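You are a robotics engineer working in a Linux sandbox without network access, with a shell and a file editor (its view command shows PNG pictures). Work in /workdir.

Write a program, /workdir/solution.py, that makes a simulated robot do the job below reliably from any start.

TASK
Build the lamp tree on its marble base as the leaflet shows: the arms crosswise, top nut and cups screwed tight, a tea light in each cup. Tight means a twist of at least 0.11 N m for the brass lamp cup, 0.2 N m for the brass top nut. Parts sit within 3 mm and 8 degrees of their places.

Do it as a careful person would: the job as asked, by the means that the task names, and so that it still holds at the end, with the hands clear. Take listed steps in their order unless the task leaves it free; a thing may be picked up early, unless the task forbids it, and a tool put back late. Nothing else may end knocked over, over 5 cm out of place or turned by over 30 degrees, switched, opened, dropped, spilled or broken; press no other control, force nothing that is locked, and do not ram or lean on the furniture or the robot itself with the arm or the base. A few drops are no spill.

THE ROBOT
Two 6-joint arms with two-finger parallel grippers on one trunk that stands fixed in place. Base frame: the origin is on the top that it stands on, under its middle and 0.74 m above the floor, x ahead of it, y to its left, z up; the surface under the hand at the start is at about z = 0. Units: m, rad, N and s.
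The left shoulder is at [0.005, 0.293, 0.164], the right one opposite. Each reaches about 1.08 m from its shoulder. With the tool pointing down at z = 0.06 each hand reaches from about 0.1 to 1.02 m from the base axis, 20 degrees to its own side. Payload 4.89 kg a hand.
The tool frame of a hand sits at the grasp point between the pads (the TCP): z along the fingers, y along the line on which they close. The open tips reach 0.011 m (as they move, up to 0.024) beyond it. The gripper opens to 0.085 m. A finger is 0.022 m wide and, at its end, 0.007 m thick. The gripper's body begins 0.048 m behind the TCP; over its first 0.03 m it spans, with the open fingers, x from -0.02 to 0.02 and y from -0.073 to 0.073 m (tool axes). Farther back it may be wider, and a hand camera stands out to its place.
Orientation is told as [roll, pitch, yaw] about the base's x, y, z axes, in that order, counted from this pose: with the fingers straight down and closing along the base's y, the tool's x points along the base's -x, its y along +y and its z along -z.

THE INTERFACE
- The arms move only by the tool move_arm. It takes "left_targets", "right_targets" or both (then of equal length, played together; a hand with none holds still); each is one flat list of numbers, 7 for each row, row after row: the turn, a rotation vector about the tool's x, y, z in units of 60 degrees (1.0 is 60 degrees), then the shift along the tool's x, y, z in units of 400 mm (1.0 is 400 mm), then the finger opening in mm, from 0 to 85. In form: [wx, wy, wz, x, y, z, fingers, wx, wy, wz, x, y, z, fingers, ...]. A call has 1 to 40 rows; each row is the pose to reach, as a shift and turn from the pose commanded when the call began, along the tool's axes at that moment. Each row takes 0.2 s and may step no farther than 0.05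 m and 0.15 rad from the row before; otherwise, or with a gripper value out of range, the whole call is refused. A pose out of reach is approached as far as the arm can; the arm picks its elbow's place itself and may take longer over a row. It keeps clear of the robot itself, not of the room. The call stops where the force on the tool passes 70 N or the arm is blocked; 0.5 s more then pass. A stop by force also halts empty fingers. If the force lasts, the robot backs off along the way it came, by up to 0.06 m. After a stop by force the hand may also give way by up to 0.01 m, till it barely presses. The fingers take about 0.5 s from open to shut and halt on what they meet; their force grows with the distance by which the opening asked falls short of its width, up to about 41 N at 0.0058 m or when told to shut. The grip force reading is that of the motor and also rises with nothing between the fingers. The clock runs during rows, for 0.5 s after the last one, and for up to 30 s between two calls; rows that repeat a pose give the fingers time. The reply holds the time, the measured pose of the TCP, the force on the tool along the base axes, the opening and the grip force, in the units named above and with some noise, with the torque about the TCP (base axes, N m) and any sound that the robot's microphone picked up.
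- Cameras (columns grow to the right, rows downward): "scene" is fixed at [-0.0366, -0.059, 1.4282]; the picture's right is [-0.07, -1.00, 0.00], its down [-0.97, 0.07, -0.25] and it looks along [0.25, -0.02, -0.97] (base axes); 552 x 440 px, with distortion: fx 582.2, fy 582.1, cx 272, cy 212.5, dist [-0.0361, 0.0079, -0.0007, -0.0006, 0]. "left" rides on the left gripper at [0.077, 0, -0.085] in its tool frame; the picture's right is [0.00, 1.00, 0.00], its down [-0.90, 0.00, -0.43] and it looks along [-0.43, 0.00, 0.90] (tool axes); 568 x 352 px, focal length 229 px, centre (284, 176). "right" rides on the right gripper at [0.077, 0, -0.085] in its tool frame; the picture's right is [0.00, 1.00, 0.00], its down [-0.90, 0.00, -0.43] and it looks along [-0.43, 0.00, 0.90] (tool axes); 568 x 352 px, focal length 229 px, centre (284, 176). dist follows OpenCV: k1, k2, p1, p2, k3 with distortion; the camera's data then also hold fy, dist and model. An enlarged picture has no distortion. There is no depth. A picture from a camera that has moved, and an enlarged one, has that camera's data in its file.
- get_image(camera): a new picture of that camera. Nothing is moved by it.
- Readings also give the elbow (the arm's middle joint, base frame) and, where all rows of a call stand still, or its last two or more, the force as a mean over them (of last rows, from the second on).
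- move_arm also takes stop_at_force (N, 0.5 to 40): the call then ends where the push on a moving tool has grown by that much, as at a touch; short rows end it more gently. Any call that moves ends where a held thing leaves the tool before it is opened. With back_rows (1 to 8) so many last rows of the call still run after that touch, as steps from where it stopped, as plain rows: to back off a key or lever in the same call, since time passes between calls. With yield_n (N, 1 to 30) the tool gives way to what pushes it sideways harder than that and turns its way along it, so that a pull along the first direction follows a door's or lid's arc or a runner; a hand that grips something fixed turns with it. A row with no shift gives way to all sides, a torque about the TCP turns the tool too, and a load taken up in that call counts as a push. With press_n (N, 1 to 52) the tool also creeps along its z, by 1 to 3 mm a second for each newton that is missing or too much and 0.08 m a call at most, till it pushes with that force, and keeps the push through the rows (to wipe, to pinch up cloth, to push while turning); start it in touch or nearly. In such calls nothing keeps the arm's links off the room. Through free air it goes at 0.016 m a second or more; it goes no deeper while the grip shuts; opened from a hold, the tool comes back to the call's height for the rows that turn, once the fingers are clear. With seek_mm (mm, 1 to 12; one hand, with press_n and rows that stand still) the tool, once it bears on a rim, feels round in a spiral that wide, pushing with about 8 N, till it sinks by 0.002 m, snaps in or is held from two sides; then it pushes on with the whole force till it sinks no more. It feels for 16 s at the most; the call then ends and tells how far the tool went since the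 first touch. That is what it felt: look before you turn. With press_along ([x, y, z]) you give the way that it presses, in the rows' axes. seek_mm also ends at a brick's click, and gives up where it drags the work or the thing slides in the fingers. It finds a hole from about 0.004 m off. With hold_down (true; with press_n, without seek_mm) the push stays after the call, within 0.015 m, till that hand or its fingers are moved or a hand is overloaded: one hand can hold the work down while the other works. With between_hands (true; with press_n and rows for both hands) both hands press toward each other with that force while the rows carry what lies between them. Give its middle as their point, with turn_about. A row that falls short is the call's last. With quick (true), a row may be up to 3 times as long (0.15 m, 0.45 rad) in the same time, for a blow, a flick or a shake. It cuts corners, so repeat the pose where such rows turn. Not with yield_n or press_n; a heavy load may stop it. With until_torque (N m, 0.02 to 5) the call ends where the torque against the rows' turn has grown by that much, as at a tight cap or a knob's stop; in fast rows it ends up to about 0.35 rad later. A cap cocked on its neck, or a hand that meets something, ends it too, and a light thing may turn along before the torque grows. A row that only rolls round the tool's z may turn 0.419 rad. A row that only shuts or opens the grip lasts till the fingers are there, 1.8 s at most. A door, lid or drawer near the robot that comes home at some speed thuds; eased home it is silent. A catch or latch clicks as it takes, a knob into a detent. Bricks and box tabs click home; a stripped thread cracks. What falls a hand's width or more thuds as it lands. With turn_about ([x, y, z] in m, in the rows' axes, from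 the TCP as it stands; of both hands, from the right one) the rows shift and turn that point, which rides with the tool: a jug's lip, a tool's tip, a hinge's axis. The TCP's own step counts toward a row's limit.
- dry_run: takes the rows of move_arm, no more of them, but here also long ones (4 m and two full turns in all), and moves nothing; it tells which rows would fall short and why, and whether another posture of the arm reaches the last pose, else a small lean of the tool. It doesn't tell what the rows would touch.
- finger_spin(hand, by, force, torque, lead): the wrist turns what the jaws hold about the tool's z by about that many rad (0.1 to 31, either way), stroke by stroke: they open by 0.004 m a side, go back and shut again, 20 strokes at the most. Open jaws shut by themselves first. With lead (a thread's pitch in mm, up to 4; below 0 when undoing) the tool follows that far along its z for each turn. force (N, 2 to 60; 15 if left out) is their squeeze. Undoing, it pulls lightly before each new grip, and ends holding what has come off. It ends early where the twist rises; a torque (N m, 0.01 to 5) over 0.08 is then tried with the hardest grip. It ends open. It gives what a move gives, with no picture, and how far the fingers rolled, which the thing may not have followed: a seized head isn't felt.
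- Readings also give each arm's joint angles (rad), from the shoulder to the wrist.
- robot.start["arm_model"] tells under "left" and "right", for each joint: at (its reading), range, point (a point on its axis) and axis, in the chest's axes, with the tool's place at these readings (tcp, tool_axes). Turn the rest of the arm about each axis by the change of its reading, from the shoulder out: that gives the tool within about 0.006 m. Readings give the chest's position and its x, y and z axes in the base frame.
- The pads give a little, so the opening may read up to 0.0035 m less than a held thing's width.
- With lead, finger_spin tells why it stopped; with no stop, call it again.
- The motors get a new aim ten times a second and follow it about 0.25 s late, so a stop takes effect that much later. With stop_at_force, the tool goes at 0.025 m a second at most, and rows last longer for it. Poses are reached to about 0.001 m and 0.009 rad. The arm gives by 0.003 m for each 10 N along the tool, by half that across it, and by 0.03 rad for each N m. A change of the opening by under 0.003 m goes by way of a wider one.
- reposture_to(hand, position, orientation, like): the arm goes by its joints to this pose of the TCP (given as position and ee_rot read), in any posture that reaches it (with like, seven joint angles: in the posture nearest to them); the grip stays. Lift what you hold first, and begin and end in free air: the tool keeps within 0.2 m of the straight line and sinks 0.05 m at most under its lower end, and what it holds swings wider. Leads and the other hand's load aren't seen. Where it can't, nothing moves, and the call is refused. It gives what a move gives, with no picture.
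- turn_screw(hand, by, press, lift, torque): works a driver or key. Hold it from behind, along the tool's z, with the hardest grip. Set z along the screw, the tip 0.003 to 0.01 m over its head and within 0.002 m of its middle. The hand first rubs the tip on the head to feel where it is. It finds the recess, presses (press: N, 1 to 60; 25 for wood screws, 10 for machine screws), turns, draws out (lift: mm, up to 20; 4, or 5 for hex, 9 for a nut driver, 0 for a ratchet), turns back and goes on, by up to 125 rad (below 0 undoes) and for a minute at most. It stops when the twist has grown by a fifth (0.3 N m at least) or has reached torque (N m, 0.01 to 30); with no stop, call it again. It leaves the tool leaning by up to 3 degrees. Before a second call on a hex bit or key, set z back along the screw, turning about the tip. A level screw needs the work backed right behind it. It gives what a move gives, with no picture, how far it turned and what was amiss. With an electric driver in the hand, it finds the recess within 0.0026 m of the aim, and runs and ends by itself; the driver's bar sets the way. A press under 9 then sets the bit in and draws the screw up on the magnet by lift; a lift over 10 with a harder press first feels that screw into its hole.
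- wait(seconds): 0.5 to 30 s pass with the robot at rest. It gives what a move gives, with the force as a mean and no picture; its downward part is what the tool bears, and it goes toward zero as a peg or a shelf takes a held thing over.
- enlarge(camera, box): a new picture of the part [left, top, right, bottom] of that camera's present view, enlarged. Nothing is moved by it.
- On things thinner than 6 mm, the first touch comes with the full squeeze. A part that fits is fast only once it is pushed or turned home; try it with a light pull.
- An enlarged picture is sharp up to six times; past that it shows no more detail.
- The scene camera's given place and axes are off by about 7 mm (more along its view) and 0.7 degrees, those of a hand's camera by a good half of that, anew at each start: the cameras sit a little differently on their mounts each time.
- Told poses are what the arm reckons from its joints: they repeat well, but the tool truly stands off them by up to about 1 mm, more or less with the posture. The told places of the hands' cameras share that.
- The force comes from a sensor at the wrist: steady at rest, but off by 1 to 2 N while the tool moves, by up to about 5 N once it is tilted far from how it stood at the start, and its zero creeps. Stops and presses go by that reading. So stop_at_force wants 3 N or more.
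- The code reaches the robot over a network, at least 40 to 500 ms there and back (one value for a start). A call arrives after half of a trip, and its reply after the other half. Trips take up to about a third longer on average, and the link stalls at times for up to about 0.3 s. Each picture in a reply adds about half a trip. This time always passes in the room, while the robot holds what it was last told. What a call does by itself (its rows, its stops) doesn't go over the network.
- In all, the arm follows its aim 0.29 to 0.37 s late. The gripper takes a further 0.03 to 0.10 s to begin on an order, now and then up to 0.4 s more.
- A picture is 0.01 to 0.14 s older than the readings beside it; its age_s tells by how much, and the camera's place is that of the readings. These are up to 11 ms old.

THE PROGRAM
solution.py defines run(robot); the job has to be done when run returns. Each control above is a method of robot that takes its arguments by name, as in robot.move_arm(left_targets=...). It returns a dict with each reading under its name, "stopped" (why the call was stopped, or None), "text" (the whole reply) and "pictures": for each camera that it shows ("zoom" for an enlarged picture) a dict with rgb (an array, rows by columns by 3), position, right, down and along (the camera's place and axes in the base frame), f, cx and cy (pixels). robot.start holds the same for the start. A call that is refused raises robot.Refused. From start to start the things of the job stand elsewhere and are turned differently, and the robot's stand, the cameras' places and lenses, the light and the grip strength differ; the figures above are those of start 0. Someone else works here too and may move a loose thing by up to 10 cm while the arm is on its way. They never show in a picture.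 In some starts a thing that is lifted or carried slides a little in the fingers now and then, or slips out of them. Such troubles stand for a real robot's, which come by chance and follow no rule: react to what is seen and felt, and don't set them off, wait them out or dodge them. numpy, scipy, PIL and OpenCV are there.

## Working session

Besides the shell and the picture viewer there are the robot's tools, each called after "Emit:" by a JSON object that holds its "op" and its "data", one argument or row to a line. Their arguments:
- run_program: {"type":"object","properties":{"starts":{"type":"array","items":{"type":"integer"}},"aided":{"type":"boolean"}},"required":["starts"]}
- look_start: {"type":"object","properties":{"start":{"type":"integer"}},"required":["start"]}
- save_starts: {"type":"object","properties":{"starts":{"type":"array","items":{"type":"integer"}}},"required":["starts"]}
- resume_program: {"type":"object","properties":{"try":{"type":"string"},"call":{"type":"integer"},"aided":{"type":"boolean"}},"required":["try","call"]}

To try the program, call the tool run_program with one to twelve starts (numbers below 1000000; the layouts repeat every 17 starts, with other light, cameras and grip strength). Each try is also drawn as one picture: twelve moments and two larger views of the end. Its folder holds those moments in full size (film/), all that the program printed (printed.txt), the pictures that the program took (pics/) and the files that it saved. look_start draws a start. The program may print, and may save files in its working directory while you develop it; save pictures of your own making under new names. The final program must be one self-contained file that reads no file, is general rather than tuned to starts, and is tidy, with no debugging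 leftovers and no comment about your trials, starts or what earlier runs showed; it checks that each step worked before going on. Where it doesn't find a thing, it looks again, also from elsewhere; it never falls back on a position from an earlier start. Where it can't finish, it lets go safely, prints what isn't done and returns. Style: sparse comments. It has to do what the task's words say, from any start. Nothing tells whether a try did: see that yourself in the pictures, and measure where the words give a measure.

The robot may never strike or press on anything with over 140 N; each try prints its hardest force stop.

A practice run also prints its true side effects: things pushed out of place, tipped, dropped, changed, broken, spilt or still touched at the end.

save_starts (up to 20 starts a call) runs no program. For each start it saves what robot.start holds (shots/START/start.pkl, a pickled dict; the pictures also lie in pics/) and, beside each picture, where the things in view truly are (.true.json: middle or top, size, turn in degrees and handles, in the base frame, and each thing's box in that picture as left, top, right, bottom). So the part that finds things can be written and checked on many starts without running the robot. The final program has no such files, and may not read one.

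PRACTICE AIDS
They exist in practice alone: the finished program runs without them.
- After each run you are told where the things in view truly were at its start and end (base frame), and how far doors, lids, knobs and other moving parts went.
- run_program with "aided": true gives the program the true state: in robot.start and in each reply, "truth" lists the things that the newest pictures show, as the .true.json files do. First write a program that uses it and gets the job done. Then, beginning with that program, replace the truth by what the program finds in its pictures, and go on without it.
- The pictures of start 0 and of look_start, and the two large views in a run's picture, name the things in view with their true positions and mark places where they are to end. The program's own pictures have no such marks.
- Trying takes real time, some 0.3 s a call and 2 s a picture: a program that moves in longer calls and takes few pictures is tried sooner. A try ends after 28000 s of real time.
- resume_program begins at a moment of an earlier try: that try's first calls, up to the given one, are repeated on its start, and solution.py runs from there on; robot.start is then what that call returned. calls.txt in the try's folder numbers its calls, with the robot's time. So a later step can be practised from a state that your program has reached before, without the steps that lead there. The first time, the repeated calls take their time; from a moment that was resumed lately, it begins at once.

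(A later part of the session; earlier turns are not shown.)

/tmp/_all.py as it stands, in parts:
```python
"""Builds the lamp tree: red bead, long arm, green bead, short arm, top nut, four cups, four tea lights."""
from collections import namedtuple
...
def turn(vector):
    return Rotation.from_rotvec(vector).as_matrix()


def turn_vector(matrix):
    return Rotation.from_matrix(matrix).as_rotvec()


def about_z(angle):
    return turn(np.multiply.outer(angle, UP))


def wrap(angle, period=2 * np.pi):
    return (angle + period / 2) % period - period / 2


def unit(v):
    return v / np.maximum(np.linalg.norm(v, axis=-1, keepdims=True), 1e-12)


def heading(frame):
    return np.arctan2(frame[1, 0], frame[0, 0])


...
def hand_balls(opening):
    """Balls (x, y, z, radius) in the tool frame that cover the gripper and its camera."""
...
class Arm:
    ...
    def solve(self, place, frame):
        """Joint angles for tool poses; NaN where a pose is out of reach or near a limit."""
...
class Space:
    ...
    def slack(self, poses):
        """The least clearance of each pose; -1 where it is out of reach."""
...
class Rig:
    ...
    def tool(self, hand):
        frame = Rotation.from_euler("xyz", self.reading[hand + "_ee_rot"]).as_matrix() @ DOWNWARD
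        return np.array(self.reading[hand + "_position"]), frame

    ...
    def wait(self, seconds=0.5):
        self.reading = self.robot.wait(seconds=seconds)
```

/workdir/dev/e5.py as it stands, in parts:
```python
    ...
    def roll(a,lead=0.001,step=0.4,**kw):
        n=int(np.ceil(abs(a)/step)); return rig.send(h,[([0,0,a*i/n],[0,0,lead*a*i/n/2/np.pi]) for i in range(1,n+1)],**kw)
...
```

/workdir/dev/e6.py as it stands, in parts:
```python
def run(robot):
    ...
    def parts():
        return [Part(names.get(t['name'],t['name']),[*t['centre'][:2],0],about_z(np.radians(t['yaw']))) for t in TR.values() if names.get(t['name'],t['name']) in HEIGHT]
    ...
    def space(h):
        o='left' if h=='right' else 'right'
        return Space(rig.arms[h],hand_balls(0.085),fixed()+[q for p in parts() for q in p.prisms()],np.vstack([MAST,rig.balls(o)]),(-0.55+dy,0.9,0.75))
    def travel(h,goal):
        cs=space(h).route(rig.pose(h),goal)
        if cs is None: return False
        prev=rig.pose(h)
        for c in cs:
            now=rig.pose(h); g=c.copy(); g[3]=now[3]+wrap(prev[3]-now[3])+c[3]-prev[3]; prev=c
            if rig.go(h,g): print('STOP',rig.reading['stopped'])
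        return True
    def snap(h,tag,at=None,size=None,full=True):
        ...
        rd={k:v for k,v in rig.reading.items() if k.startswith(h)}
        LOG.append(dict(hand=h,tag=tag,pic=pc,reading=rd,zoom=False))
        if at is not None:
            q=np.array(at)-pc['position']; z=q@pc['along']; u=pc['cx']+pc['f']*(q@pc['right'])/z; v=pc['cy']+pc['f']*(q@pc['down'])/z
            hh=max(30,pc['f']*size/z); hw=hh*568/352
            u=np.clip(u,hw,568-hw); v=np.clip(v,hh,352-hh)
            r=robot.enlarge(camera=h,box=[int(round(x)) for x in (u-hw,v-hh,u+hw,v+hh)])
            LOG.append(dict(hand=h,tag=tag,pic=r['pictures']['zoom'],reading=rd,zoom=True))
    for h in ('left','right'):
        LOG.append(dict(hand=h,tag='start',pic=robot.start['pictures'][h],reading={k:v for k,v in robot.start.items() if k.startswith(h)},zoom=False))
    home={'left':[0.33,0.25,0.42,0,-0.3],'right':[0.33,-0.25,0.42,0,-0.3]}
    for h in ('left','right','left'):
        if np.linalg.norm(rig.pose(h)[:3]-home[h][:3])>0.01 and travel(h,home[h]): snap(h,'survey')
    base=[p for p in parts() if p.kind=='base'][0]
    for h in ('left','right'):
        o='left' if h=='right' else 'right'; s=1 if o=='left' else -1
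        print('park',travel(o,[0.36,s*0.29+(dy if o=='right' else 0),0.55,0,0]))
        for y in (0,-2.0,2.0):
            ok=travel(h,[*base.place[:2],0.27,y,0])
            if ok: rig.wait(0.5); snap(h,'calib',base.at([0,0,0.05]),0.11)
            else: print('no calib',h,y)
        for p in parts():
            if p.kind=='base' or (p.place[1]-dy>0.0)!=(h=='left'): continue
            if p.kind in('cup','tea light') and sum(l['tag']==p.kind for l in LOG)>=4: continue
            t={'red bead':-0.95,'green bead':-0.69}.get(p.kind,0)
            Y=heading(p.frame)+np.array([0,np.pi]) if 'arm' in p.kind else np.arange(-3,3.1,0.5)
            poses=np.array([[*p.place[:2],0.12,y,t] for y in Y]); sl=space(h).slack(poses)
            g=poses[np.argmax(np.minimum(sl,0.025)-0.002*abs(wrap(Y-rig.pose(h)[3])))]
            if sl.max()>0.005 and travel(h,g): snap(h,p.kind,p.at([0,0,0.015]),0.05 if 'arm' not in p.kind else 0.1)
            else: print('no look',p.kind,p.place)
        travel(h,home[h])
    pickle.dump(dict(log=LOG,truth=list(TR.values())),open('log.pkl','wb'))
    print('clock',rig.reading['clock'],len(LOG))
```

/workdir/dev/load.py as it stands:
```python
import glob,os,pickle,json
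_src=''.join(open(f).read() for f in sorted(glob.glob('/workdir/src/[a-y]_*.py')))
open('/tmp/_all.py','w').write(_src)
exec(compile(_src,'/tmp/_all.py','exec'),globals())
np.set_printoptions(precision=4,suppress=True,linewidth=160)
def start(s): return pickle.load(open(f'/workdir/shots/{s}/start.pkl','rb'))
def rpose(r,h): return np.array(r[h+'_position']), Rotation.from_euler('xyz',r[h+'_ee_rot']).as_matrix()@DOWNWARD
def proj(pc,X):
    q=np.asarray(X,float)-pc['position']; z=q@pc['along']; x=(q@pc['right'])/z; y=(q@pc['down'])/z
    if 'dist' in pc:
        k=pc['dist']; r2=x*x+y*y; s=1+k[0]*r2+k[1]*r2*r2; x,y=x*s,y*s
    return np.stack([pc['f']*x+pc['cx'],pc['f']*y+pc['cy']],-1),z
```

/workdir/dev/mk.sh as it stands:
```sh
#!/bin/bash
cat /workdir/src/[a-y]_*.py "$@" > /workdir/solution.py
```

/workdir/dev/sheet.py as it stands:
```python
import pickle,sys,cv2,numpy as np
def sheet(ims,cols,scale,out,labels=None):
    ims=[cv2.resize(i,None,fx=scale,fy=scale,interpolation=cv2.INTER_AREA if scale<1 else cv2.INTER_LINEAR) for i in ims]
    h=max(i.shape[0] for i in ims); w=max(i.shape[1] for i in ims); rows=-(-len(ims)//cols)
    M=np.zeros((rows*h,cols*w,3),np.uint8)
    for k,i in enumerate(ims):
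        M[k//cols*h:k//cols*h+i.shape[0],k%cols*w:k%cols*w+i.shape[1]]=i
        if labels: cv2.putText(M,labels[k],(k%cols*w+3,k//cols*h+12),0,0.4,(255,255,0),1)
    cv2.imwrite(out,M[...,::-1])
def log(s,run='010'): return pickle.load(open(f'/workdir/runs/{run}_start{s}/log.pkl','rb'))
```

```bash
cd /workdir && cat > src/c_parts.py <<'E'


# ---------------------------------------------------------------- shapes (origin at the middle of the foot)

class Solid:
    """A profile of (distance from the axis, height), swept round a circle or, with half sizes, round a rectangle."""

    GRID = 0.0001

    def __init__(self, profile, half=None, at=(0, 0, 0), hollow=False, spacing=0.0015):
        profile = np.array(profile, float) / 1000
        self.half, self.at, self.hollow = half and np.array(half) / 1000, np.array(at) / 1000, hollow
        if half:
            signs = np.array([[1, 1], [-1, 1], [-1, -1], [1, -1]])
            flat = signs * (self.half + profile[:, :1, None])
        else:
            angles = np.arange(48) * np.pi / 24
            flat = profile[:, :1, None] * np.c_[np.cos(angles), np.sin(angles)]
        self.rings = self.at + np.dstack([flat, np.broadcast_to(profile[:, 1:], flat.shape[:2])])
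        self._list_edges(spacing)
        self.low = profile.min(0) - 3 * self.GRID
        cells = np.round((profile - self.low) / self.GRID).astype(np.int32)
        section = cv2.fillPoly(np.zeros(cells.max(0)[::-1] + 4, np.uint8), [cells], 1)
        self.section = cv2.erode(section, np.ones((5, 5)), borderValue=0).astype(bool)

    def _list_edges(self, spacing):
        corner = self.rings
        beside = np.roll(corner, -1, 1)
        normal = unit(np.cross(beside[1:] - corner[:-1], corner[1:] - beside[:-1]))
        below, above = np.concatenate([normal[-1:], normal]), np.concatenate([normal, normal[:1]])
        groups = [(corner[1:-1], beside[1:-1], below[1:-1], above[1:-1]), (corner[:-1], corner[1:], np.roll(normal, 1, 1), normal)]
        first, last, one, other = (np.concatenate([group[i].reshape(-1, 3) for group in groups]) for i in range(4))
        counts = np.ceil(np.linalg.norm(last - first, axis=1) / spacing * 0.7).astype(int)
        edge = np.repeat(np.arange(len(counts)), counts)
        share = (np.arange(len(edge)) - (np.cumsum(counts) - counts)[edge] + 0.5) / counts[edge]
        self.points = first[edge] + share[:, None] * (last - first)[edge]
        self.tangents, self.faces = unit(last - first)[edge], np.stack([one[edge], other[edge]])
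        self.crease = (self.faces[0] * self.faces[1]).sum(1) < np.cos(0.6)

    def edges(self, eye):
        """Points and directions of the creases and outlines that face the eye."""
        facing = (self.faces * (eye - self.points)).sum(2) > 0
        shown = (facing[0] != facing[1]) | (facing[0] & self.crease)
        return self.points[shown], self.tangents[shown]

    def contains(self, points):
        x, y, z = np.moveaxis(points - self.at, -1, 0)
        out = np.hypot(x, y) if self.half is None else np.maximum(abs(x) - self.half[0], abs(y) - self.half[1])
        rows, columns = self.section.shape
        row = np.clip((z - self.low[1]) / self.GRID + 0.5, 0, rows - 1).astype(int)
        return self.section[row, np.clip((out - self.low[0]) / self.GRID + 0.5, 6 * (self.low[0] < 0), columns - 1).astype(int)]


def block(half, height, bevel, low=0, **options):
    """A bevelled box; sizes in mm."""
    core = -min(half)
    return Solid([(core, low), (-bevel, low), (0, low + bevel), (0, height - bevel), (-bevel, height), (core, height)], half, **options)


def bead(girth, height, neck):
    """A barrel with a collar at each end and a band round its middle; sizes in mm."""
    middle, collar = height / 2, 3.5
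    sag = girth - neck
    arc = ((middle - collar) ** 2 + sag ** 2) / (2 * sag)
    belly = [(girth - arc + np.sqrt(arc ** 2 - (z - middle) ** 2), z) for z in np.linspace(collar, middle, 7)[:-1]]
    lower = [(8.85, 1), (9.85, 0), (13.5, 0), (13.5, collar)] + belly
    return [Solid([(8.85, middle)] + lower + [(girth, middle)] + [(r, height - z) for r, z in lower[::-1]] + [(8.85, middle)])]


def bar(half_length):
    stud = [(0, 15), (3, 15), (3, 22.3), (2.3, 23), (0, 23)]
    hole = Solid([(0, 15), (0.01, 15), (0, 5)], (6.5, 6.5), hollow=True)
    return [block((half_length, 15), 15, 1, spacing=0.003), hole] + [
        Solid(stud, at=(side * (half_length - 16), 0, 0)) for side in (-1, 1)]


SHAPES = {
    "base": [block((65, 65), 32, 1, spacing=0.004),
             Solid([(-6, 32), (0, 32), (0, 154), (-1.5, 156), (-6, 156)], (6, 6), spacing=0.002),
             Solid([(0, 156), (3.8, 156), (3.8, 167), (3, 168), (0, 168)])],
    "red bead": bead(21, 40, 12),
    "green bead": bead(18, 55, 12),
    "long arm": bar(116),
    "short arm": bar(84),
    "top nut": [Solid([(0, 0), (13.5, 0), (13.5, 14), (6, 19), (9, 21.5), (10.5, 26), (9.3, 30.5), (6.5, 33.5), (3, 35), (1.5, 45.5), (0, 46)])],
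    "cup": [Solid([(0, 0), (12, 0), (12, 10), (23, 11), (23, 23), (21, 23), (21, 13), (0, 13)])],
    "tea light": [Solid([(0, 0), (19, 0), (19, 15), (0, 15)])],
}
E
cat > src/e_sight.py <<'E'


# ---------------------------------------------------------------- pictures and edge fitting

class Camera:
    """A hand's camera: where it sits in the tool frame, and the colour of the felt as it sees it."""

    def __init__(self, data, tool):
        place, frame = tool
        self.place = frame.T @ (data["position"] - place)
        self.axes = frame.T @ np.c_[data["right"], data["down"], data["along"]]
        self.felt = None


class Picture:
    def __init__(self, data, camera, tool, opening):
        self.camera, self.tool, self.opening = camera, tool, opening
        self.f, self.centre = data["f"], np.array([data["cx"], data["cy"]]) - 0.5
        self.rgb = cv2.GaussianBlur(np.asarray(data["rgb"], np.float32), (0, 0), 0.8)
        self.size = np.array(self.rgb.shape[1::-1])

    @property
    def eye(self):
        return self.tool[0] + self.tool[1] @ self.camera.place

    @property
    def axes(self):
        return self.tool[1] @ self.camera.axes

    def project(self, points):
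        local = (points - self.eye) @ self.axes
        return self.centre + self.f * local[..., :2] / np.maximum(local[..., 2:], 1e-3)

    def on_level(self, pixels, z):
        rays = np.concatenate([(pixels - self.centre) / self.f, np.ones_like(pixels[..., :1])], -1) @ self.axes.T
        return self.eye + rays * (z - self.eye[2]) / np.minimum(rays[..., 2:], -1e-3)

    def sample(self, pixels):
        grid = pixels.astype(np.float32)
        return cv2.remap(self.rgb, grid[..., 0], grid[..., 1], cv2.INTER_LINEAR, borderMode=cv2.BORDER_REPLICATE)

    def shows(self, points, parts=()):
        """Which points lie in the picture and are hidden neither by the gripper nor by the parts."""
        pixels, rays = self.project(points), unit(self.eye - points)
        shown = ((pixels > 2) & (pixels < self.size - 3)).all(1)
        balls = hand_balls(self.opening)
        balls = balls[balls[:, 0] < 0.04]
        offsets = self.tool[0] + balls[:, :3] @ self.tool[1].T - points[:, None]
        along = np.maximum((offsets * rays[:, None]).sum(2), 0)
        shown &= ((offsets ** 2).sum(2) - along ** 2 > balls[:, 3] ** 2).all(1)
        steps = np.r_[0.0006:0.03:0.001, 0.03:0.2:0.0025]
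        for part in parts:
            path = ((points[shown] - part.place) @ part.frame)[:, None] + steps[:, None] * (rays[shown] @ part.frame)[:, None]
            hidden = [solid.contains(path).any(1) for solid in SHAPES[part.kind] if not solid.hollow]
            shown[shown] = ~np.any(hidden, 0)
        return shown


class Edges:
    """The edges of some parts as one picture should show them."""

    def __init__(self, picture, parts, covers=()):
        self.picture, self.anchor = picture, parts[0]
        points, tangents = [], []
        for part in parts:
            for solid in SHAPES[part.kind]:
                at, along = solid.edges((picture.eye - part.place) @ part.frame)
                points.append(part.at(at))
                tangents.append(along @ part.frame.T)
        points, tangents = np.vstack(points), np.vstack(tangents)
        shown = picture.shows(points, [*parts, *covers])
        shown &= np.linalg.norm(np.cross(tangents, unit(picture.eye - points)), axis=1) > 0.15
        self.points = (points[shown] - self.anchor.place) @ self.anchor.frame
        self.tangents = tangents[shown] @ self.anchor.frame

    def layout(self):
        """Places, pixels and picture normals of the edge points, and how a shift in space moves them along those."""
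        picture, points = self.picture, self.anchor.at(self.points)
        pixels = picture.project(points)
        along = unit(picture.project(points + 1e-4 * self.tangents @ self.anchor.frame.T) - pixels)
        normals = along[:, ::-1] * [1, -1]
        rates = np.stack([((picture.project(points + 1e-5 * axis) - pixels) * normals).sum(1) for axis in np.eye(3)], 1)
        return points, pixels, normals, rates / 1e-5

    def contrast(self, pixels, normals, reach):
        """Offsets along the normals, and the edge strength (0 to 1) at each."""
        offsets = np.arange(-np.ceil(reach) - 2, np.ceil(reach) + 2.1, 0.5)
        colours = self.picture.sample(pixels[:, None] + offsets[:, None] * normals[:, None])
        step = np.linalg.norm(colours[:, 4:] - colours[:, :-4], axis=2) / (colours[:, 2:-2].mean(2) + 30)
        return offsets[2:-2], step / (step + 0.15)

    def match(self, reach):
        """For each point: its place, the offset of the nearest good edge, the offset's rates and a weight."""
        points, pixels, normals, rates = self.layout()
        scale = np.median(np.linalg.norm(rates, axis=1))
        reach = max(reach * scale, 1.5)
        offsets, strength = self.contrast(pixels, normals, reach)
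        before, here, after = strength[:, :-2], strength[:, 1:-1], strength[:, 2:]
        merit = here * (here >= before) * (here > after) * np.exp(-(offsets[1:-1] / reach) ** 2)
        pick = np.arange(len(merit)), merit.argmax(1)
        bend = np.minimum(before[pick] - 2 * here[pick] + after[pick], -1e-6)
        found = offsets[1:-1][pick[1]] + np.clip(0.25 * (before[pick] - after[pick]) / bend, -0.25, 0.25)
        noise = np.hypot(0.4, 0.00015 * scale)
        weight = here[pick] ** 2 * (merit[pick] > 0) / (1 + (found / max(noise, reach / 3)) ** 2) ** 2
        return points, found / noise, rates / noise, weight

    def support(self):
        """The share of the points that lie on an edge of the picture."""
        _, offset, _, weight = self.match(0.0006)
        return np.mean((weight > 0.02) & (abs(offset) < 2))


def slide_to_edges(sights, reach, axes=np.eye(3)[:2]):
    """The shift along two axes, within reach, that brings most edges onto those of the pictures."""
    ticks = np.linspace(-reach, reach, 2 * int(np.clip(reach / 0.0004, 4, 20)) + 1)
    shifts = np.stack(np.meshgrid(ticks, ticks), -1).reshape(-1, 2) @ axes
    merit = np.zeros(len(shifts))
    for edges in sights:
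        _, pixels, normals, rates = edges.layout()
        moves = rates @ shifts.T
        offsets, strength = edges.contrast(pixels, normals, abs(moves).max() + 1)
        merit += np.take_along_axis(strength, np.round((moves - offsets[0]) * 2).astype(int), 1).sum(0)
    return shifts[merit.argmax()]


def fit(parts, pictures, doubt, covers=(), reach=0.003, axes=np.eye(3), camera_doubt=None):
    """Moves the parts, as one body, onto their edges in the pictures; returns how well they then agree (0 to 1).

    doubt tells how far off they may be in shift and turn along the given axes. With camera_doubt
    the camera's mount is fitted too.
    """
    anchor, camera = parts[0], pictures[0].camera
    firmness = 1 / np.maximum(np.r_[doubt, np.zeros(6) if camera_doubt is None else camera_doubt], 1e-7) ** 2
    total = np.zeros(12)

    def move(shift, spin):
        pivot = anchor.place.copy()
        for part in parts:
            part.place, part.frame = pivot + shift + turn(spin) @ (part.place - pivot), turn(spin) @ part.frame

    def look():
        return [edges for edges in (Edges(picture, parts, covers) for picture in pictures) if len(edges.points) > 12]

    sights = look()
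    if sights and reach:
        move(slide_to_edges(sights, reach), np.zeros(3))
        sights = look()
    if not sights:
        return 0.0
    for width in (0.003,) * 4 * (camera_doubt is not None) + (0.0015, 0.0015, 0.001, 0.001, 0.0006, 0.0006, 0.0004, 0.0004):
        system, pull = np.diag(firmness), -firmness * total
        for edges in sights:
            points, offset, rates, weight = edges.match(width)
            frame, eye = edges.picture.tool[1], edges.picture.eye
            slopes = np.hstack([rates @ axes, np.cross(points - anchor.place, rates) @ axes,
                                -rates @ frame, -np.cross(points - eye, rates) @ frame])
            weight = weight * min(1, 200 / len(weight))
            system += slopes.T @ (slopes * weight[:, None])
            pull += slopes.T @ (offset * weight)
        step = np.linalg.solve(system, pull)
        total += step
        move(axes @ step[:3], axes @ step[3:6])
        if camera_doubt is not None:
            camera.place, camera.axes = camera.place + step[6:9], turn(step[9:]) @ camera.axes
    return np.average([edges.support() for edges in sights], weights=[len(edges.points) for edges in sights])
E
cat >> src/c_parts.py <<'E'

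HEIGHT = {kind: max(solid.rings[..., 2].max() for solid in solids) for kind, solids in SHAPES.items()}
WIDTH = {kind: 2 * solids[0].rings[..., 1].max() for kind, solids in SHAPES.items()}
BAR_REACH = {kind: SHAPES[kind][0].half[0] for kind in ("long arm", "short arm")}
SLAB_HALF, SLAB_TOP, POST_HALF, POST_TOP, TIP_TOP = 0.065, 0.032, 0.006, 0.156, 0.168
BAR_HALF, BAR_TOP, STUD_INSET, CUP_FLOOR = 0.015, 0.015, 0.016, 0.013


def prism(middle, half=(0, 0), yaw=0.0, radius=0.0, low=0.0, high=0.0, slope=0.0):
    """An upright obstacle with rounded corners; with a slope it rises as a wedge along its x."""
    return [middle[0], middle[1], yaw, half[0], half[1], radius, low, high, slope]


class Part:
    def __init__(self, kind, place, frame=np.eye(3)):
        self.kind, self.place, self.frame = kind, np.array(place, float), np.array(frame, float)
        self.fitted = False

    @property
    def upright(self):
        return self.frame[2, 2] > 0.95

    def at(self, points):
        return self.place + np.asarray(points, float) @ self.frame.T

    def balls(self):
        """Balls (x, y, z, radius) in the part's own frame that cover it."""
        if self.kind in BAR_REACH:
            end = BAR_REACH[self.kind] - 0.009
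            return np.array([[x, y, 0.009, 0.012] for x in np.linspace(-end, end, 15) for y in (-0.006, 0.006)])
        radius, height = WIDTH[self.kind] / 2, HEIGHT[self.kind]
        if height > 1.2 * radius:
            return np.array([[0, 0, z, radius] for z in (0.75 * radius, height - 0.75 * radius)])
        ring = np.arange(8) * np.pi / 4
        return np.array([[(radius - 0.01) * np.cos(a), (radius - 0.01) * np.sin(a), height / 2, 0.012] for a in ring])

    def prisms(self):
        z, yaw = self.place[2], heading(self.frame)
        if self.kind == "base":
            return [prism(self.place, (SLAB_HALF, SLAB_HALF), yaw, high=z + SLAB_TOP),
                    prism(self.place, (POST_HALF, POST_HALF), yaw, high=z + TIP_TOP)]
        middle = self.at([0, 0, HEIGHT[self.kind] / 2])
        if self.kind in BAR_REACH:
            return [prism(middle, (BAR_REACH[self.kind], BAR_HALF), yaw, low=middle[2] - 0.012, high=middle[2] + 0.012)]
        half = max(HEIGHT[self.kind], 0.021) / 2 if self.upright else max(HEIGHT[self.kind], WIDTH[self.kind]) / 2
        radius = WIDTH[self.kind] / 2 if self.upright else half
        return [prism(middle, radius=radius, low=middle[2] - half, high=middle[2] + half)]
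E
cat > dev/vis.py <<'E'
exec(open('/workdir/dev/load.py').read()); exec(open('/workdir/dev/sheet.py').read())
import time,copy
NAMES={'marble lamp base':'base','long lamp arm':'long arm','short lamp arm':'short arm','brass top nut':'top nut','brass lamp cup':'cup'}
def tparts(T): return [Part(NAMES.get(t['name'],t['name']),[*t['centre'][:2],0],about_z(np.radians(t['yaw']))) for t in T if NAMES.get(t['name'],t['name']) in SHAPES]
def pics(L,bycam=False):
    cams={}; out=[]
    for e in L['log']:
        h=e['hand']; tool=rpose(e['reading'],h)
        if h not in cams: cams[h]=Camera(e['pic'],tool); cams[h].nom=(cams[h].place.copy(),cams[h].axes.copy())
        if bycam:
            pc=e['pic']; R=np.c_[pc['right'],pc['down'],pc['along']]@cams[h].nom[1].T; tool=(pc['position']-R@cams[h].nom[0],R)
        p=Picture(e['pic'],cams[h],tool,e['reading'][h+'_grip_width']); p.tag,p.hand,p.zoom,p.raw=e['tag'],h,e['zoom'],e['pic']['rgb']; out.append(p)
    return cams,out
def overlay(p,parts,covers=(),k=2,crop=None):
    im=cv2.resize(np.ascontiguousarray(getattr(p,'raw',p.rgb.astype(np.uint8))),None,fx=k,fy=k,interpolation=cv2.INTER_CUBIC)
    E=Edges(p,parts,covers)
    if len(E.points):
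        uv=(E.layout()[1]+0.5)*k-0.5
        for u in uv: cv2.circle(im,tuple(np.round(u*16).astype(int)),12,(0,255,255),-1,cv2.LINE_AA,4)
        if crop:
            lo=np.maximum(uv.min(0)-crop,0).astype(int); hi=(uv.max(0)+crop).astype(int); im=im[lo[1]:hi[1],lo[0]:hi[0]]
    return im
E
cat > dev/t8.py <<'E'
exec(open('/workdir/dev/vis.py').read())
L=pickle.load(open('runs/003_start0/log.pkl','rb'))
T=tparts(json.load(open('shots/0/pics/000_left.true.json'))['things'])
ims=[]
for e in L:
    pc=e['pic']
    if pc['f']<300 or e['tag'] not in sys.argv[2:]: continue
    R=np.c_[pc['right'],pc['down'],pc['along']]
    cam=Camera(pc,(pc['position']-pc['along'],np.eye(3))); p=Picture(pc,cam,(pc['position']-pc['along'],np.eye(3)),0.085); p.raw=pc['rgb']
    kind={'red':'red bead','green':'green bead','nut':'top nut','post':'base','posttop':'base','hole':'short arm','stud':'long arm','cup':'cup','cuptop':'cup','tea':'tea light'}[e['tag']]
    c=[q for q in T if q.kind==kind]; part=copy.deepcopy(min(c,key=lambda q:np.linalg.norm(p.project(q.place)-[284,176])))
    p0=part.place.copy(); t=time.time()
    s=fit([part],[p],[0.01,0.01,0.005,0,0,0.03 if kind in('base','long arm','short arm') else 0],reach=0.008)
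    s=fit([part],[p],[0.01,0.01,0.005,0,0,0.03 if kind in('base','long arm','short arm') else 0],reach=0.001)
    print(e['tag'],round(s,2),(part.place-p0)*1000,round(time.time()-t,2))
    ims.append(overlay(p,[part],k=2,crop=20))
sheet(ims,int(sys.argv[1]),1,'/tmp/m.png')
E
python3 dev/t8.py 3 red green nut
```

```text
red 0.89 [ 0.143  -1.2534  0.6451] 0.05
green 0.76 [ 3.4311 -1.0021 -0.3261] 0.05
nut 0.81 [ 2.2987 -0.5894  0.4056] 0.03
```

View /tmp/m.png

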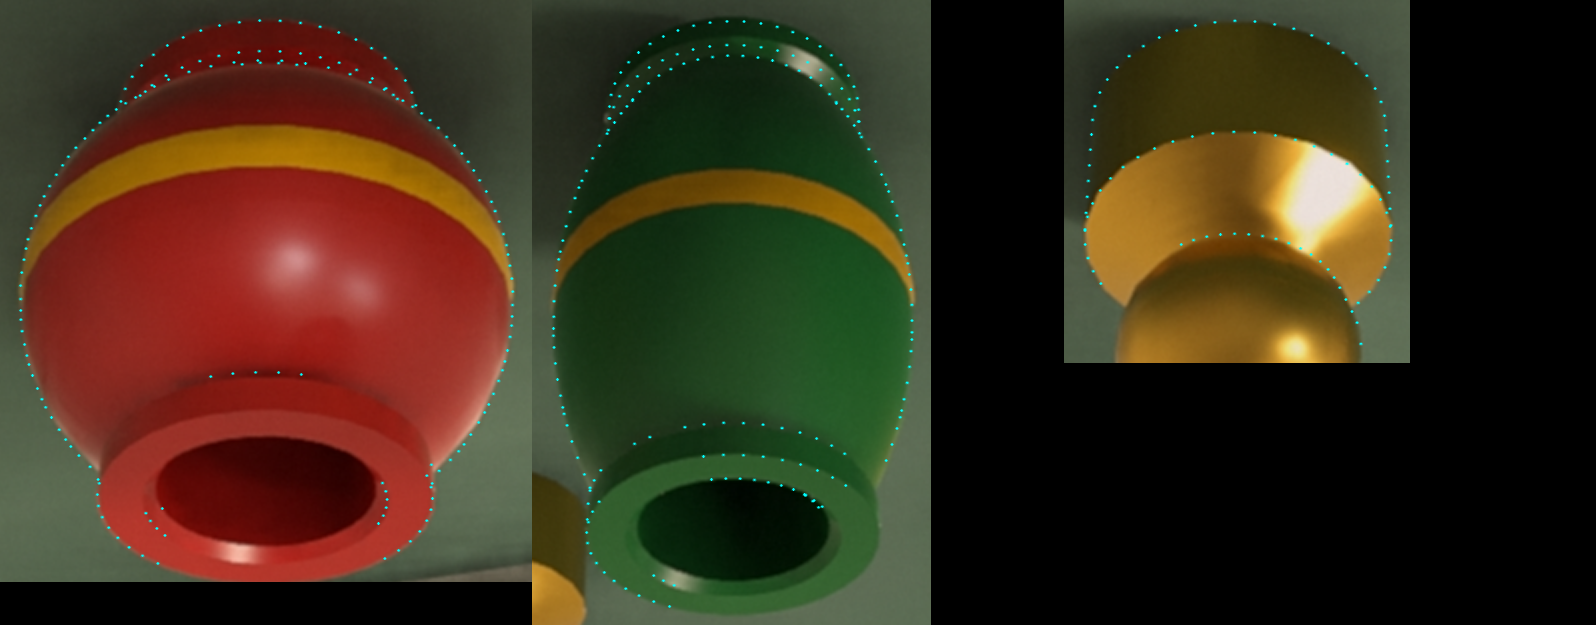

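```bash
cd /workdir && sed -i "s/(pc\['position'\]-pc\['along'\],np.eye(3))/(pc['position']+[0,0,3],np.eye(3))/g" dev/t8.py && python3 - <<'E'
import re
s=open('/workdir/src/c_parts.py').read()
a=s.index('def bead(');b=s.index('def bar(')
s=s[:a]+'''def bead(girth, height, neck=12.0, collar=3.5, band=2.0, proud=0.2):
    """A barrel with a collar at each end and a band round its middle; sizes in mm."""
    middle, sag = height / 2, girth - proud - neck
    arc = ((middle - collar) ** 2 + sag ** 2) / (2 * sag)
    belly = [(neck + sag - arc + np.sqrt(arc ** 2 - (z - middle) ** 2), z) for z in np.linspace(collar, middle - band, 6)]
    lower = [(8.85, middle), (8.85, 1), (9.85, 0), (13.5, 0), (13.5, collar), *belly, (girth, middle - band)]
    return [Solid(lower + [(r, height - z) for r, z in lower[::-1]])]


'''+s[b:]
s=s.replace('bead(21, 40, 12)','bead(21, 40)').replace('bead(18, 55, 12)','bead(18, 55)')
open('/workdir/src/c_parts.py','w').write(s)
E
python3 dev/t8.py 3 post posttop hole stud cup cuptop tea nut; python3 -c "
import cv2; m=cv2.imread('/tmp/m.png'); print(m.shape); cv2.imwrite('/tmp/m.png',cv2.resize(m,None,fx=0.6,fy=0.6,interpolation=cv2.INTER_AREA))"
```

```text
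nut 0.73 [ 1.2425 -1.264   1.9787] 0.07
post 0.86 [-0.3635 -4.4759 -0.1426] 0.06
posttop 0.83 [-1.9469 -0.5498 -1.9219] 0.05
hole 0.72 [-2.436  -0.8808  0.3101] 0.04
stud 0.79 [-5.0929 -7.8584  2.3559] 0.03
cup 0.63 [ 0.3541 -3.7335 -1.3116] 0.08
cuptop 0.69 [ 1.8171 -4.9525 -0.753 ] 0.06
tea 0.81 [ 3.8805 -2.557   0.2009] 0.04
(2112, 3408, 3)
```

View /tmp/m.png

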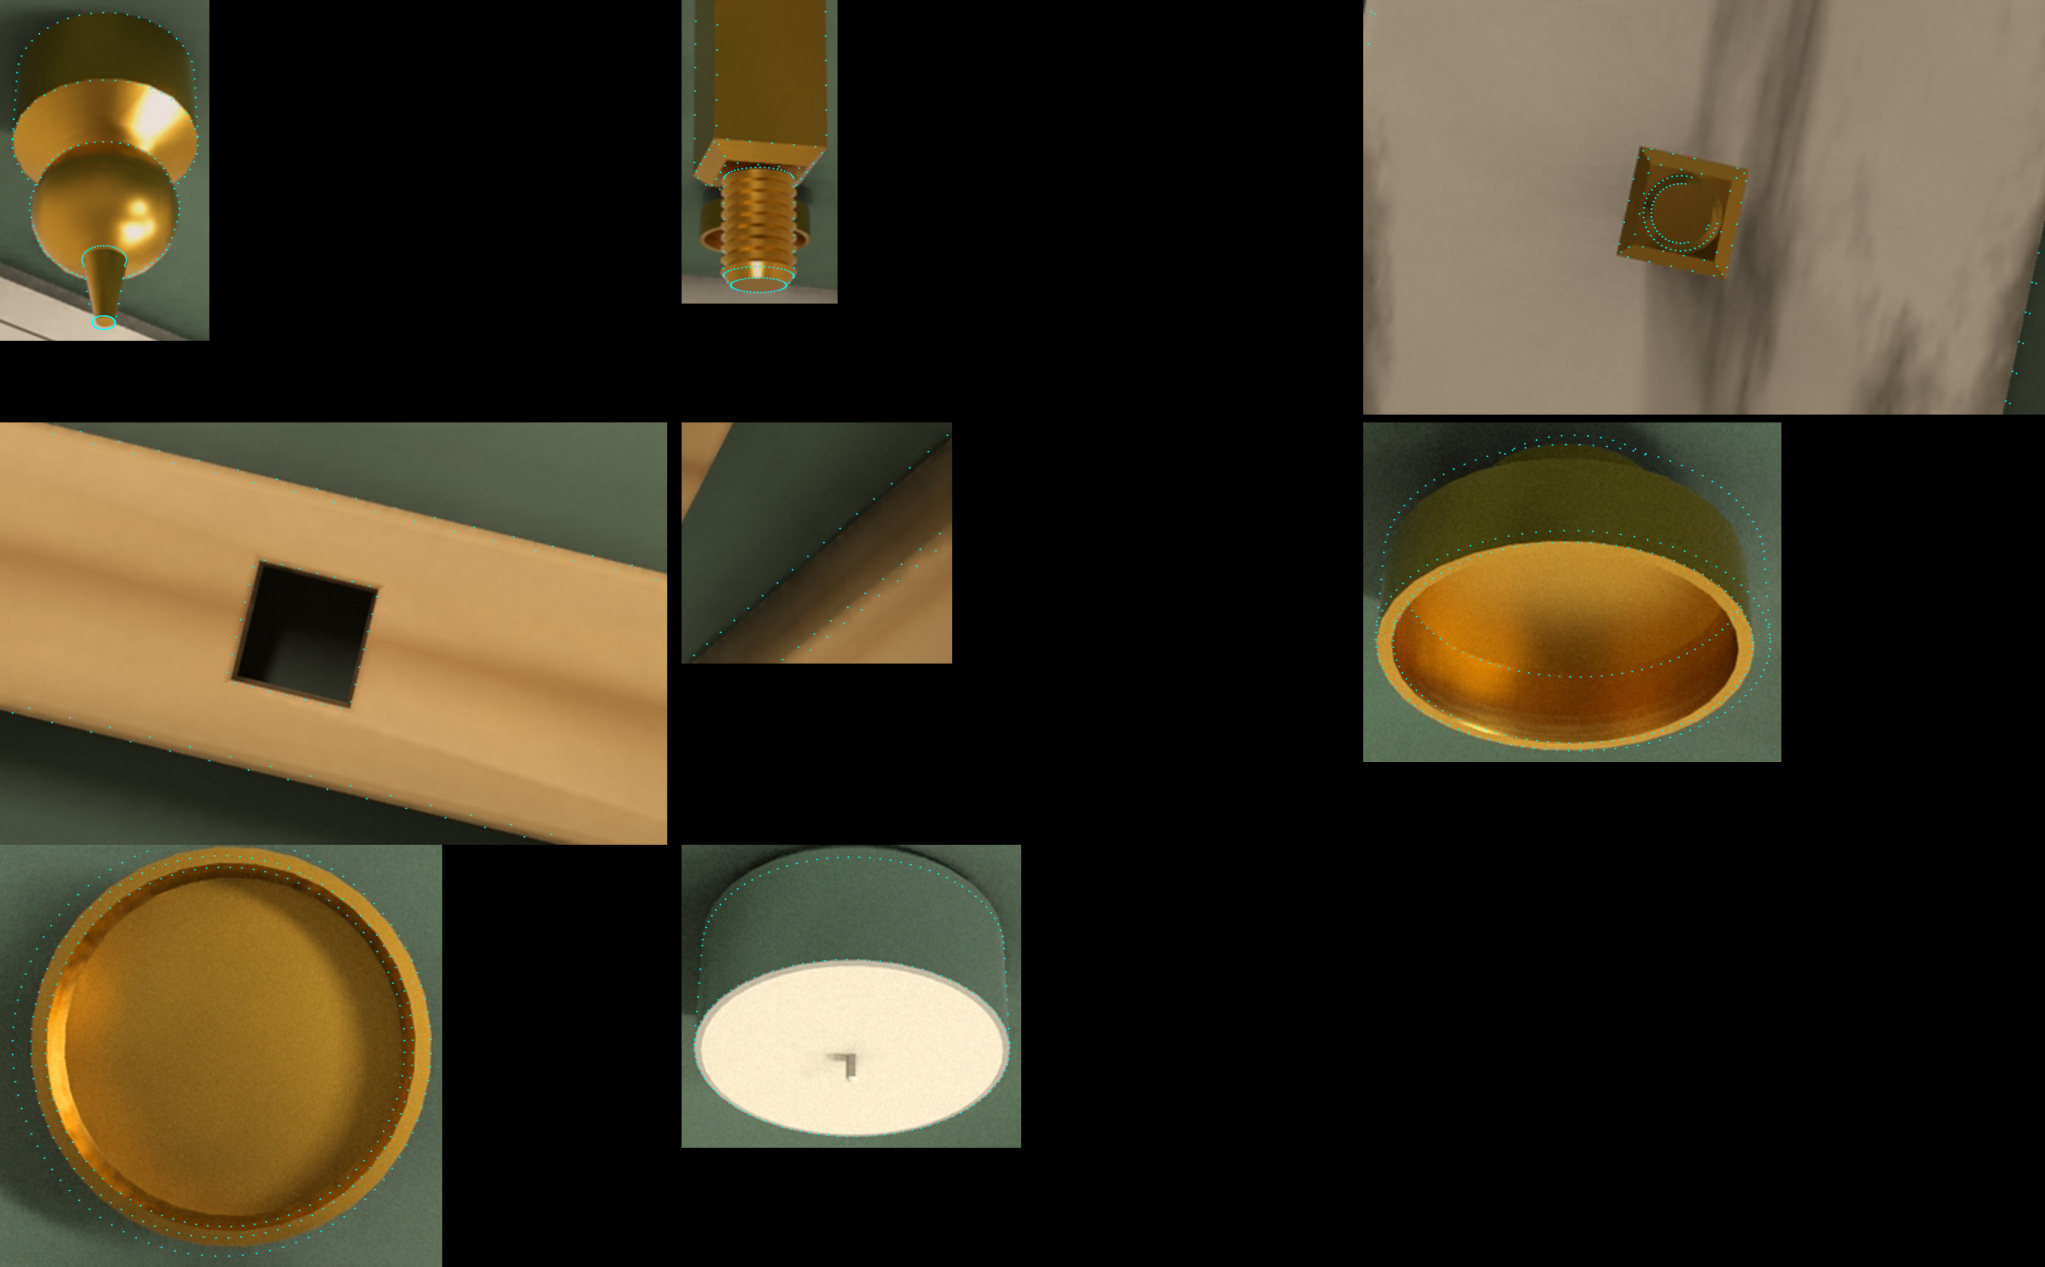

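```bash
cd /workdir && python3 - <<'E'
s=open('/workdir/src/c_parts.py').read()
a=s.index('        counts = np.ceil(');b=s.index('        self.tangents, self.faces')
s=s[:a]+'''        ends = np.cumsum(np.linalg.norm(last - first, axis=1))
        marks = np.arange(spacing / 2, ends[-1], spacing)
        edge = np.searchsorted(ends, marks)
        self.points = last[edge] - (ends[edge] - marks)[:, None] * unit(last - first)[edge]
'''+s[b:]
s=s.replace('spacing=0.0015)','spacing=0.0013)').replace('spacing=0.004','spacing=0.005').replace('(6, 6), spacing=0.002','(6, 6), spacing=0.0017')
open('/workdir/src/c_parts.py','w').write(s)
E
cat >> src/e_sight.py <<'E'


def calibrate(base, pictures):
    """Finds the camera's true mount from pictures of the base at several rolls of the hand."""
    camera, seen = pictures[0].camera, []
    for picture in pictures:
        copy = Part("base", base.place, base.frame)
        for reach in (0.014, 0.002):
            agreement = fit([copy], [picture], [0.02, 0.02, 0.005, 0.005, 0.005, 0.05], reach=reach)
        if agreement > 0.5:
            seen.append((picture, copy))
    if len(seen) < 2:
        return 0.0
    system = np.vstack([np.c_[np.eye(3)[:, :2], -picture.tool[1]] for picture, _ in seen])
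    answer = np.linalg.lstsq(system, np.concatenate([copy.place for _, copy in seen]), rcond=None)[0]
    camera.place = camera.place + answer[2:]
    base.place, base.frame = np.r_[answer[:2], 0], about_z(heading(seen[0][1].frame))
    return fit([base], [picture for picture, _ in seen], [0.01, 0.01, 0, 0, 0, 0.05], reach=0, camera_doubt=[0.004] * 3 + [0.005] * 3)
E
cat > dev/t9.py <<'E'
exec(open('/workdir/dev/vis.py').read())
ims=[]
for s in (1,2,3,4,8,11,12):
  L=log(s)
  for bycam in (False,True):
    cams,P=pics(L,bycam); T=tparts(L['truth'])
    for h in cams:
        base=copy.deepcopy([p for p in T if p.kind=='base'][0]); p0=base.place.copy()
        C=[p for p in P if p.tag=='calib' and p.hand==h and p.zoom]
        if len(C)<2: continue
        t=time.time(); a=calibrate(base,C); c=cams[h]
        res=[np.sqrt(np.average(m[1]**2,weights=m[3])) for m in (Edges(p,[base]).match(0.0006) for p in C)]
        # residual shift per picture
        sh=[]
        for p in C:
            b=copy.deepcopy(base); fit([b],[p],[0.01,0.01,0.01,0,0,0.05],reach=0); sh.append((b.place-base.place)*1000)
        print(s,h[0],'cam' if bycam else 'tcp',round(a,2),'d',((c.place-c.nom[0])*1000).round(1),'rot',np.degrees(turn_vector(c.axes@c.nom[1].T)).round(2),'base',((base.place-p0)*1000).round(1)[:2],'res',np.round(res,2),'sh',np.abs(sh).max(0).round(2),round(time.time()-t,1))
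        if not bycam and s in(1,11): ims.append(overlay(C[1],[base],k=2,crop=10))
sheet(ims,2,0.8,'/tmp/m.png')
E
python3 dev/t9.py
```

```text
1 l tcp 0.8 d [-0.1  2.1  0.2] rot [-0.33  0.06 -0.02] base [-0.5  0.4] res [0.54 0.55 0.6 ] sh [0.16 0.23 0.08] 0.6
1 r tcp 0.8 d [-0.7 -3.4  1. ] rot [0.27 0.18 0.  ] base [-0.5 -0.3] res [0.59 0.55 0.55] sh [0.23 0.13 0.25] 0.5
1 l cam 0.82 d [0.4 1.9 0.6] rot [-0.3   0.02  0.01] base [-0.6 -0.3] res [0.61 0.55 0.61] sh [0.29 0.09 0.6 ] 0.5
1 r cam 0.81 d [-1.4 -3.4  1.2] rot [ 0.36  0.14 -0.02] base [ 0.3 -0.2] res [0.59 0.6  0.58] sh [0.16 0.26 0.48] 0.5
2 l tcp 0.8 d [ 2.3  3.4 -2.4] rot [ 0.03 -0.09 -0.01] base [-0.2 -0.2] res [0.55 0.56 0.58] sh [0.07 0.17 0.18] 0.5
2 r tcp 0.79 d [ 1.5 -0.6 -5.2] rot [-0.04 -0.06  0.01] base [-0.5  0.3] res [0.65 0.56 0.54] sh [0.25 0.06 0.39] 0.5
2 l cam 0.8 d [ 2.6  3.1 -2.5] rot [-0.02 -0.11  0.01] base [-0.4 -0.4] res [0.58 0.55 0.56] sh [0.2  0.1  0.32] 0.5
2 r cam 0.78 d [ 1.7 -0.3 -5. ] rot [-0.12 -0.01  0.02] base [-0.8  1. ] res [0.66 0.57 0.54] sh [0.32 0.05 0.27] 0.6
3 l tcp 0.81 d [-6.4 -2.2  9.4] rot [0.19 0.07 0.  ] base [ 0.2 -0.2] res [0.61 0.54 0.55] sh [0.2  0.11 0.35] 0.5
3 r tcp 0.74 d [-2.3  0.7  6. ] rot [ 0.22 -0.13 -0.  ] base [0.1 0.8] res [0.6  0.58 0.67] sh [0.08 0.08 0.41] 0.5
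3 l cam 0.82 d [-6.8 -1.8  9.7] rot [ 0.17  0.13 -0.02] base [0.2 0.2] res [0.6  0.51 0.54] sh [0.17 0.05 0.24] 0.6
3 r cam 0.79 d [-2.2 -0.5  5.3] rot [ 0.14 -0.01  0.01] base [-0.2  0.4] res [0.68 0.58 0.76] sh [0.15 0.22 0.6 ] 0.6
4 l tcp 0.76 d [-2.9  0.1  2.7] rot [ 0.47 -0.27 -0.02] base [ 0.5 -0.3] res [0.57 0.61] sh [0.07 0.06 0.39] 0.3
4 l cam 0.77 d [-3.1 -0.1  2.5] rot [ 0.4  -0.29 -0.01] base [ 0.5 -0.7] res [0.57 0.57] sh [0.07 0.04 0.29] 0.4
8 l tcp 0.82 d [-3.6  0.8  0.3] rot [-0.   -0.33 -0.  ] base [0.1 0.1] res [0.55 0.51 0.64] sh [0.18 0.36 0.44] 0.5
8 r tcp 0.79 d [-5.6 -1.5  4.1] rot [0.02 0.03 0.  ] base [ 0.2 -0.1] res [0.53 0.52 0.74] sh [0.17 0.27 0.79] 0.5
8 l cam 0.82 d [-3.6  0.3  0.3] rot [-0.09 -0.34  0.  ] base [-0.3 -0.2] res [0.55 0.52 0.61] sh [0.04 0.07 0.26] 0.5
8 r cam 0.78 d [-4.4 -1.2  3.4] rot [-0.07 -0.05 -0.  ] base [-0.2  0.7] res [0.56 0.53 0.65] sh [0.03 0.02 0.23] 0.5
11 l tcp 0.76 d [ 2.3 -0.   1.8] rot [-0.11  0.11  0.01] base [0.1 0.1] res [0.58 0.56 0.66] sh [0.21 0.11 0.31] 0.5
11 r tcp 0.79 d [-1.2 -2.7 -3. ] rot [ 0.03 -0.11 -0.  ] base [-0.3  0.5] res [0.66 0.63 0.6 ] sh [0.64 0.29 1.13] 0.5
11 l cam 0.76 d [2.4 0.3 2. ] rot [-0.07  0.07  0.  ] base [0.8 0.1] res [0.57 0.56 0.66] sh [0.04 0.04 0.23] 0.5
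11 r cam 0.79 d [-0.8 -2.9 -3.5] rot [-0.05 -0.12  0.02] base [-0.3  0. ] res [0.66 0.56 0.61] sh [0.29 0.21 0.59] 0.5
12 r tcp 0.82 d [-2.2  1.3  3.2] rot [ 0.09 -0.19  0.  ] base [-0.  -0.4] res [0.63 0.63 0.63] sh [0.28 0.28 0.91] 0.5
12 r cam 0.82 d [-1.9  1.7  2.4] rot [ 0.06 -0.15  0.  ] base [-0.4 -0. ] res [0.59 0.56 0.64] sh [0.14 0.07 0.65] 0.5
```

View /tmp/m.png

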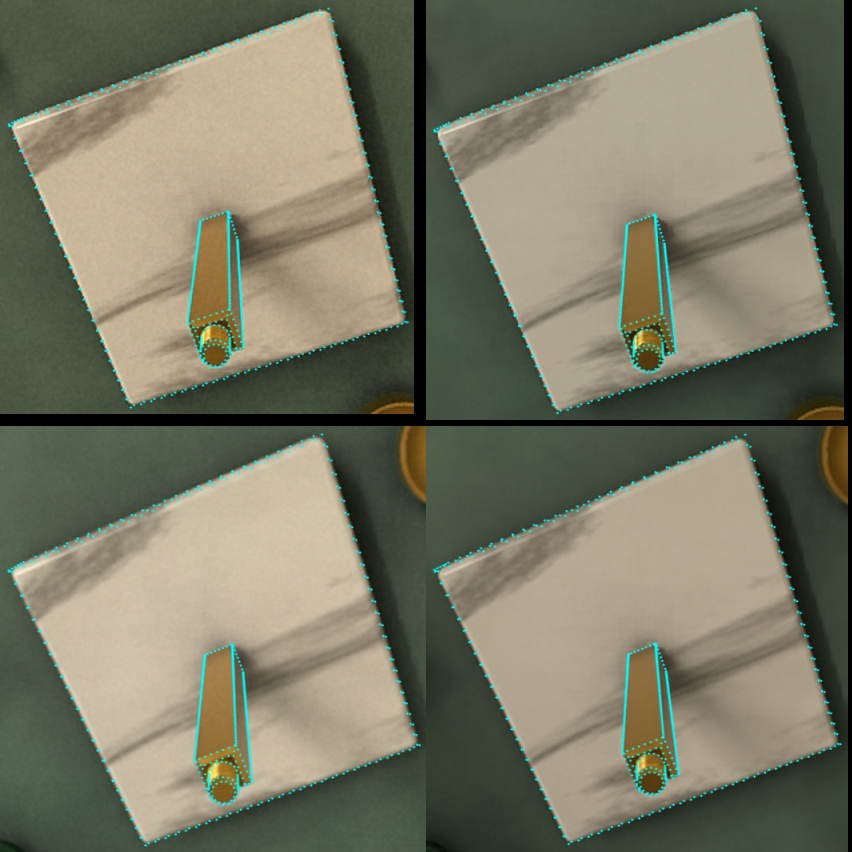

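```bash
cd /workdir && python3 - <<'E'
s=open('dev/e6.py').read()
a=s.index("    for h in ('left','right'):\n        o=");b=s.index("    pickle.dump")
s=s[:a]+'''    for h in ('left','right'):
        o='left' if h=='right' else 'right'; s=1 if o=='left' else -1
        travel(o,[0.36,s*0.29,0.55,0,0])
        for dx,dy_,z,y,t in [(0,0,.27,0,0),(0,0,.27,-2,0),(0,0,.27,2,0),(0,.09,.27,0,0),(0,-.09,.27,0,0),(.08,0,.27,0,0),(-.04,0,.21,0,0),(0,0,.36,0,0),(0,0,.24,0,-.6),(0,0,.24,1.5,-.6)]:
            if travel(h,[base.place[0]+dx,base.place[1]+dy_,z,y,t]): rig.wait(0.5); snap(h,'calib',base.at([0,0,0.06]),0.11)
        done=set()
        for p in parts():
            if p.kind=='base' or (p.place[1]>0.0)!=(h=='left') or p.kind in done: continue
            top=HEIGHT[p.kind]; got=0
            for z,t,ah in ((0.025,0,0),(0.03,-0.7,0),(0.07,0,0.02)):
                Y=np.arange(-3,3.1,0.25); poses=np.array([[p.place[0]+ah*np.cos(y),p.place[1]+ah*np.sin(y),top+z+0.012,y,t] for y in Y]); ok=space(h).slack(poses)>0.004
                if ok.sum()<2: continue
                i,j=np.unravel_index(np.argmax(abs(wrap(Y[:,None]-Y))*ok[:,None]*ok),(len(Y),len(Y)))
                for g in poses[[i,j]]:
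                    if travel(h,g): rig.wait(0.5); snap(h,p.kind,p.at([0,0,top/2]),0.036 if 'arm' not in p.kind else 0.08); LOG[-1]['at']=LOG[-2]['at']=p.place; got+=1
            if got>3: done.add(p.kind)
        travel(h,home[h])
'''+s[b:]
open('dev/e7.py','w').write(s)
E
dev/mk.sh dev/e7.py
```

```text
(no output)
```

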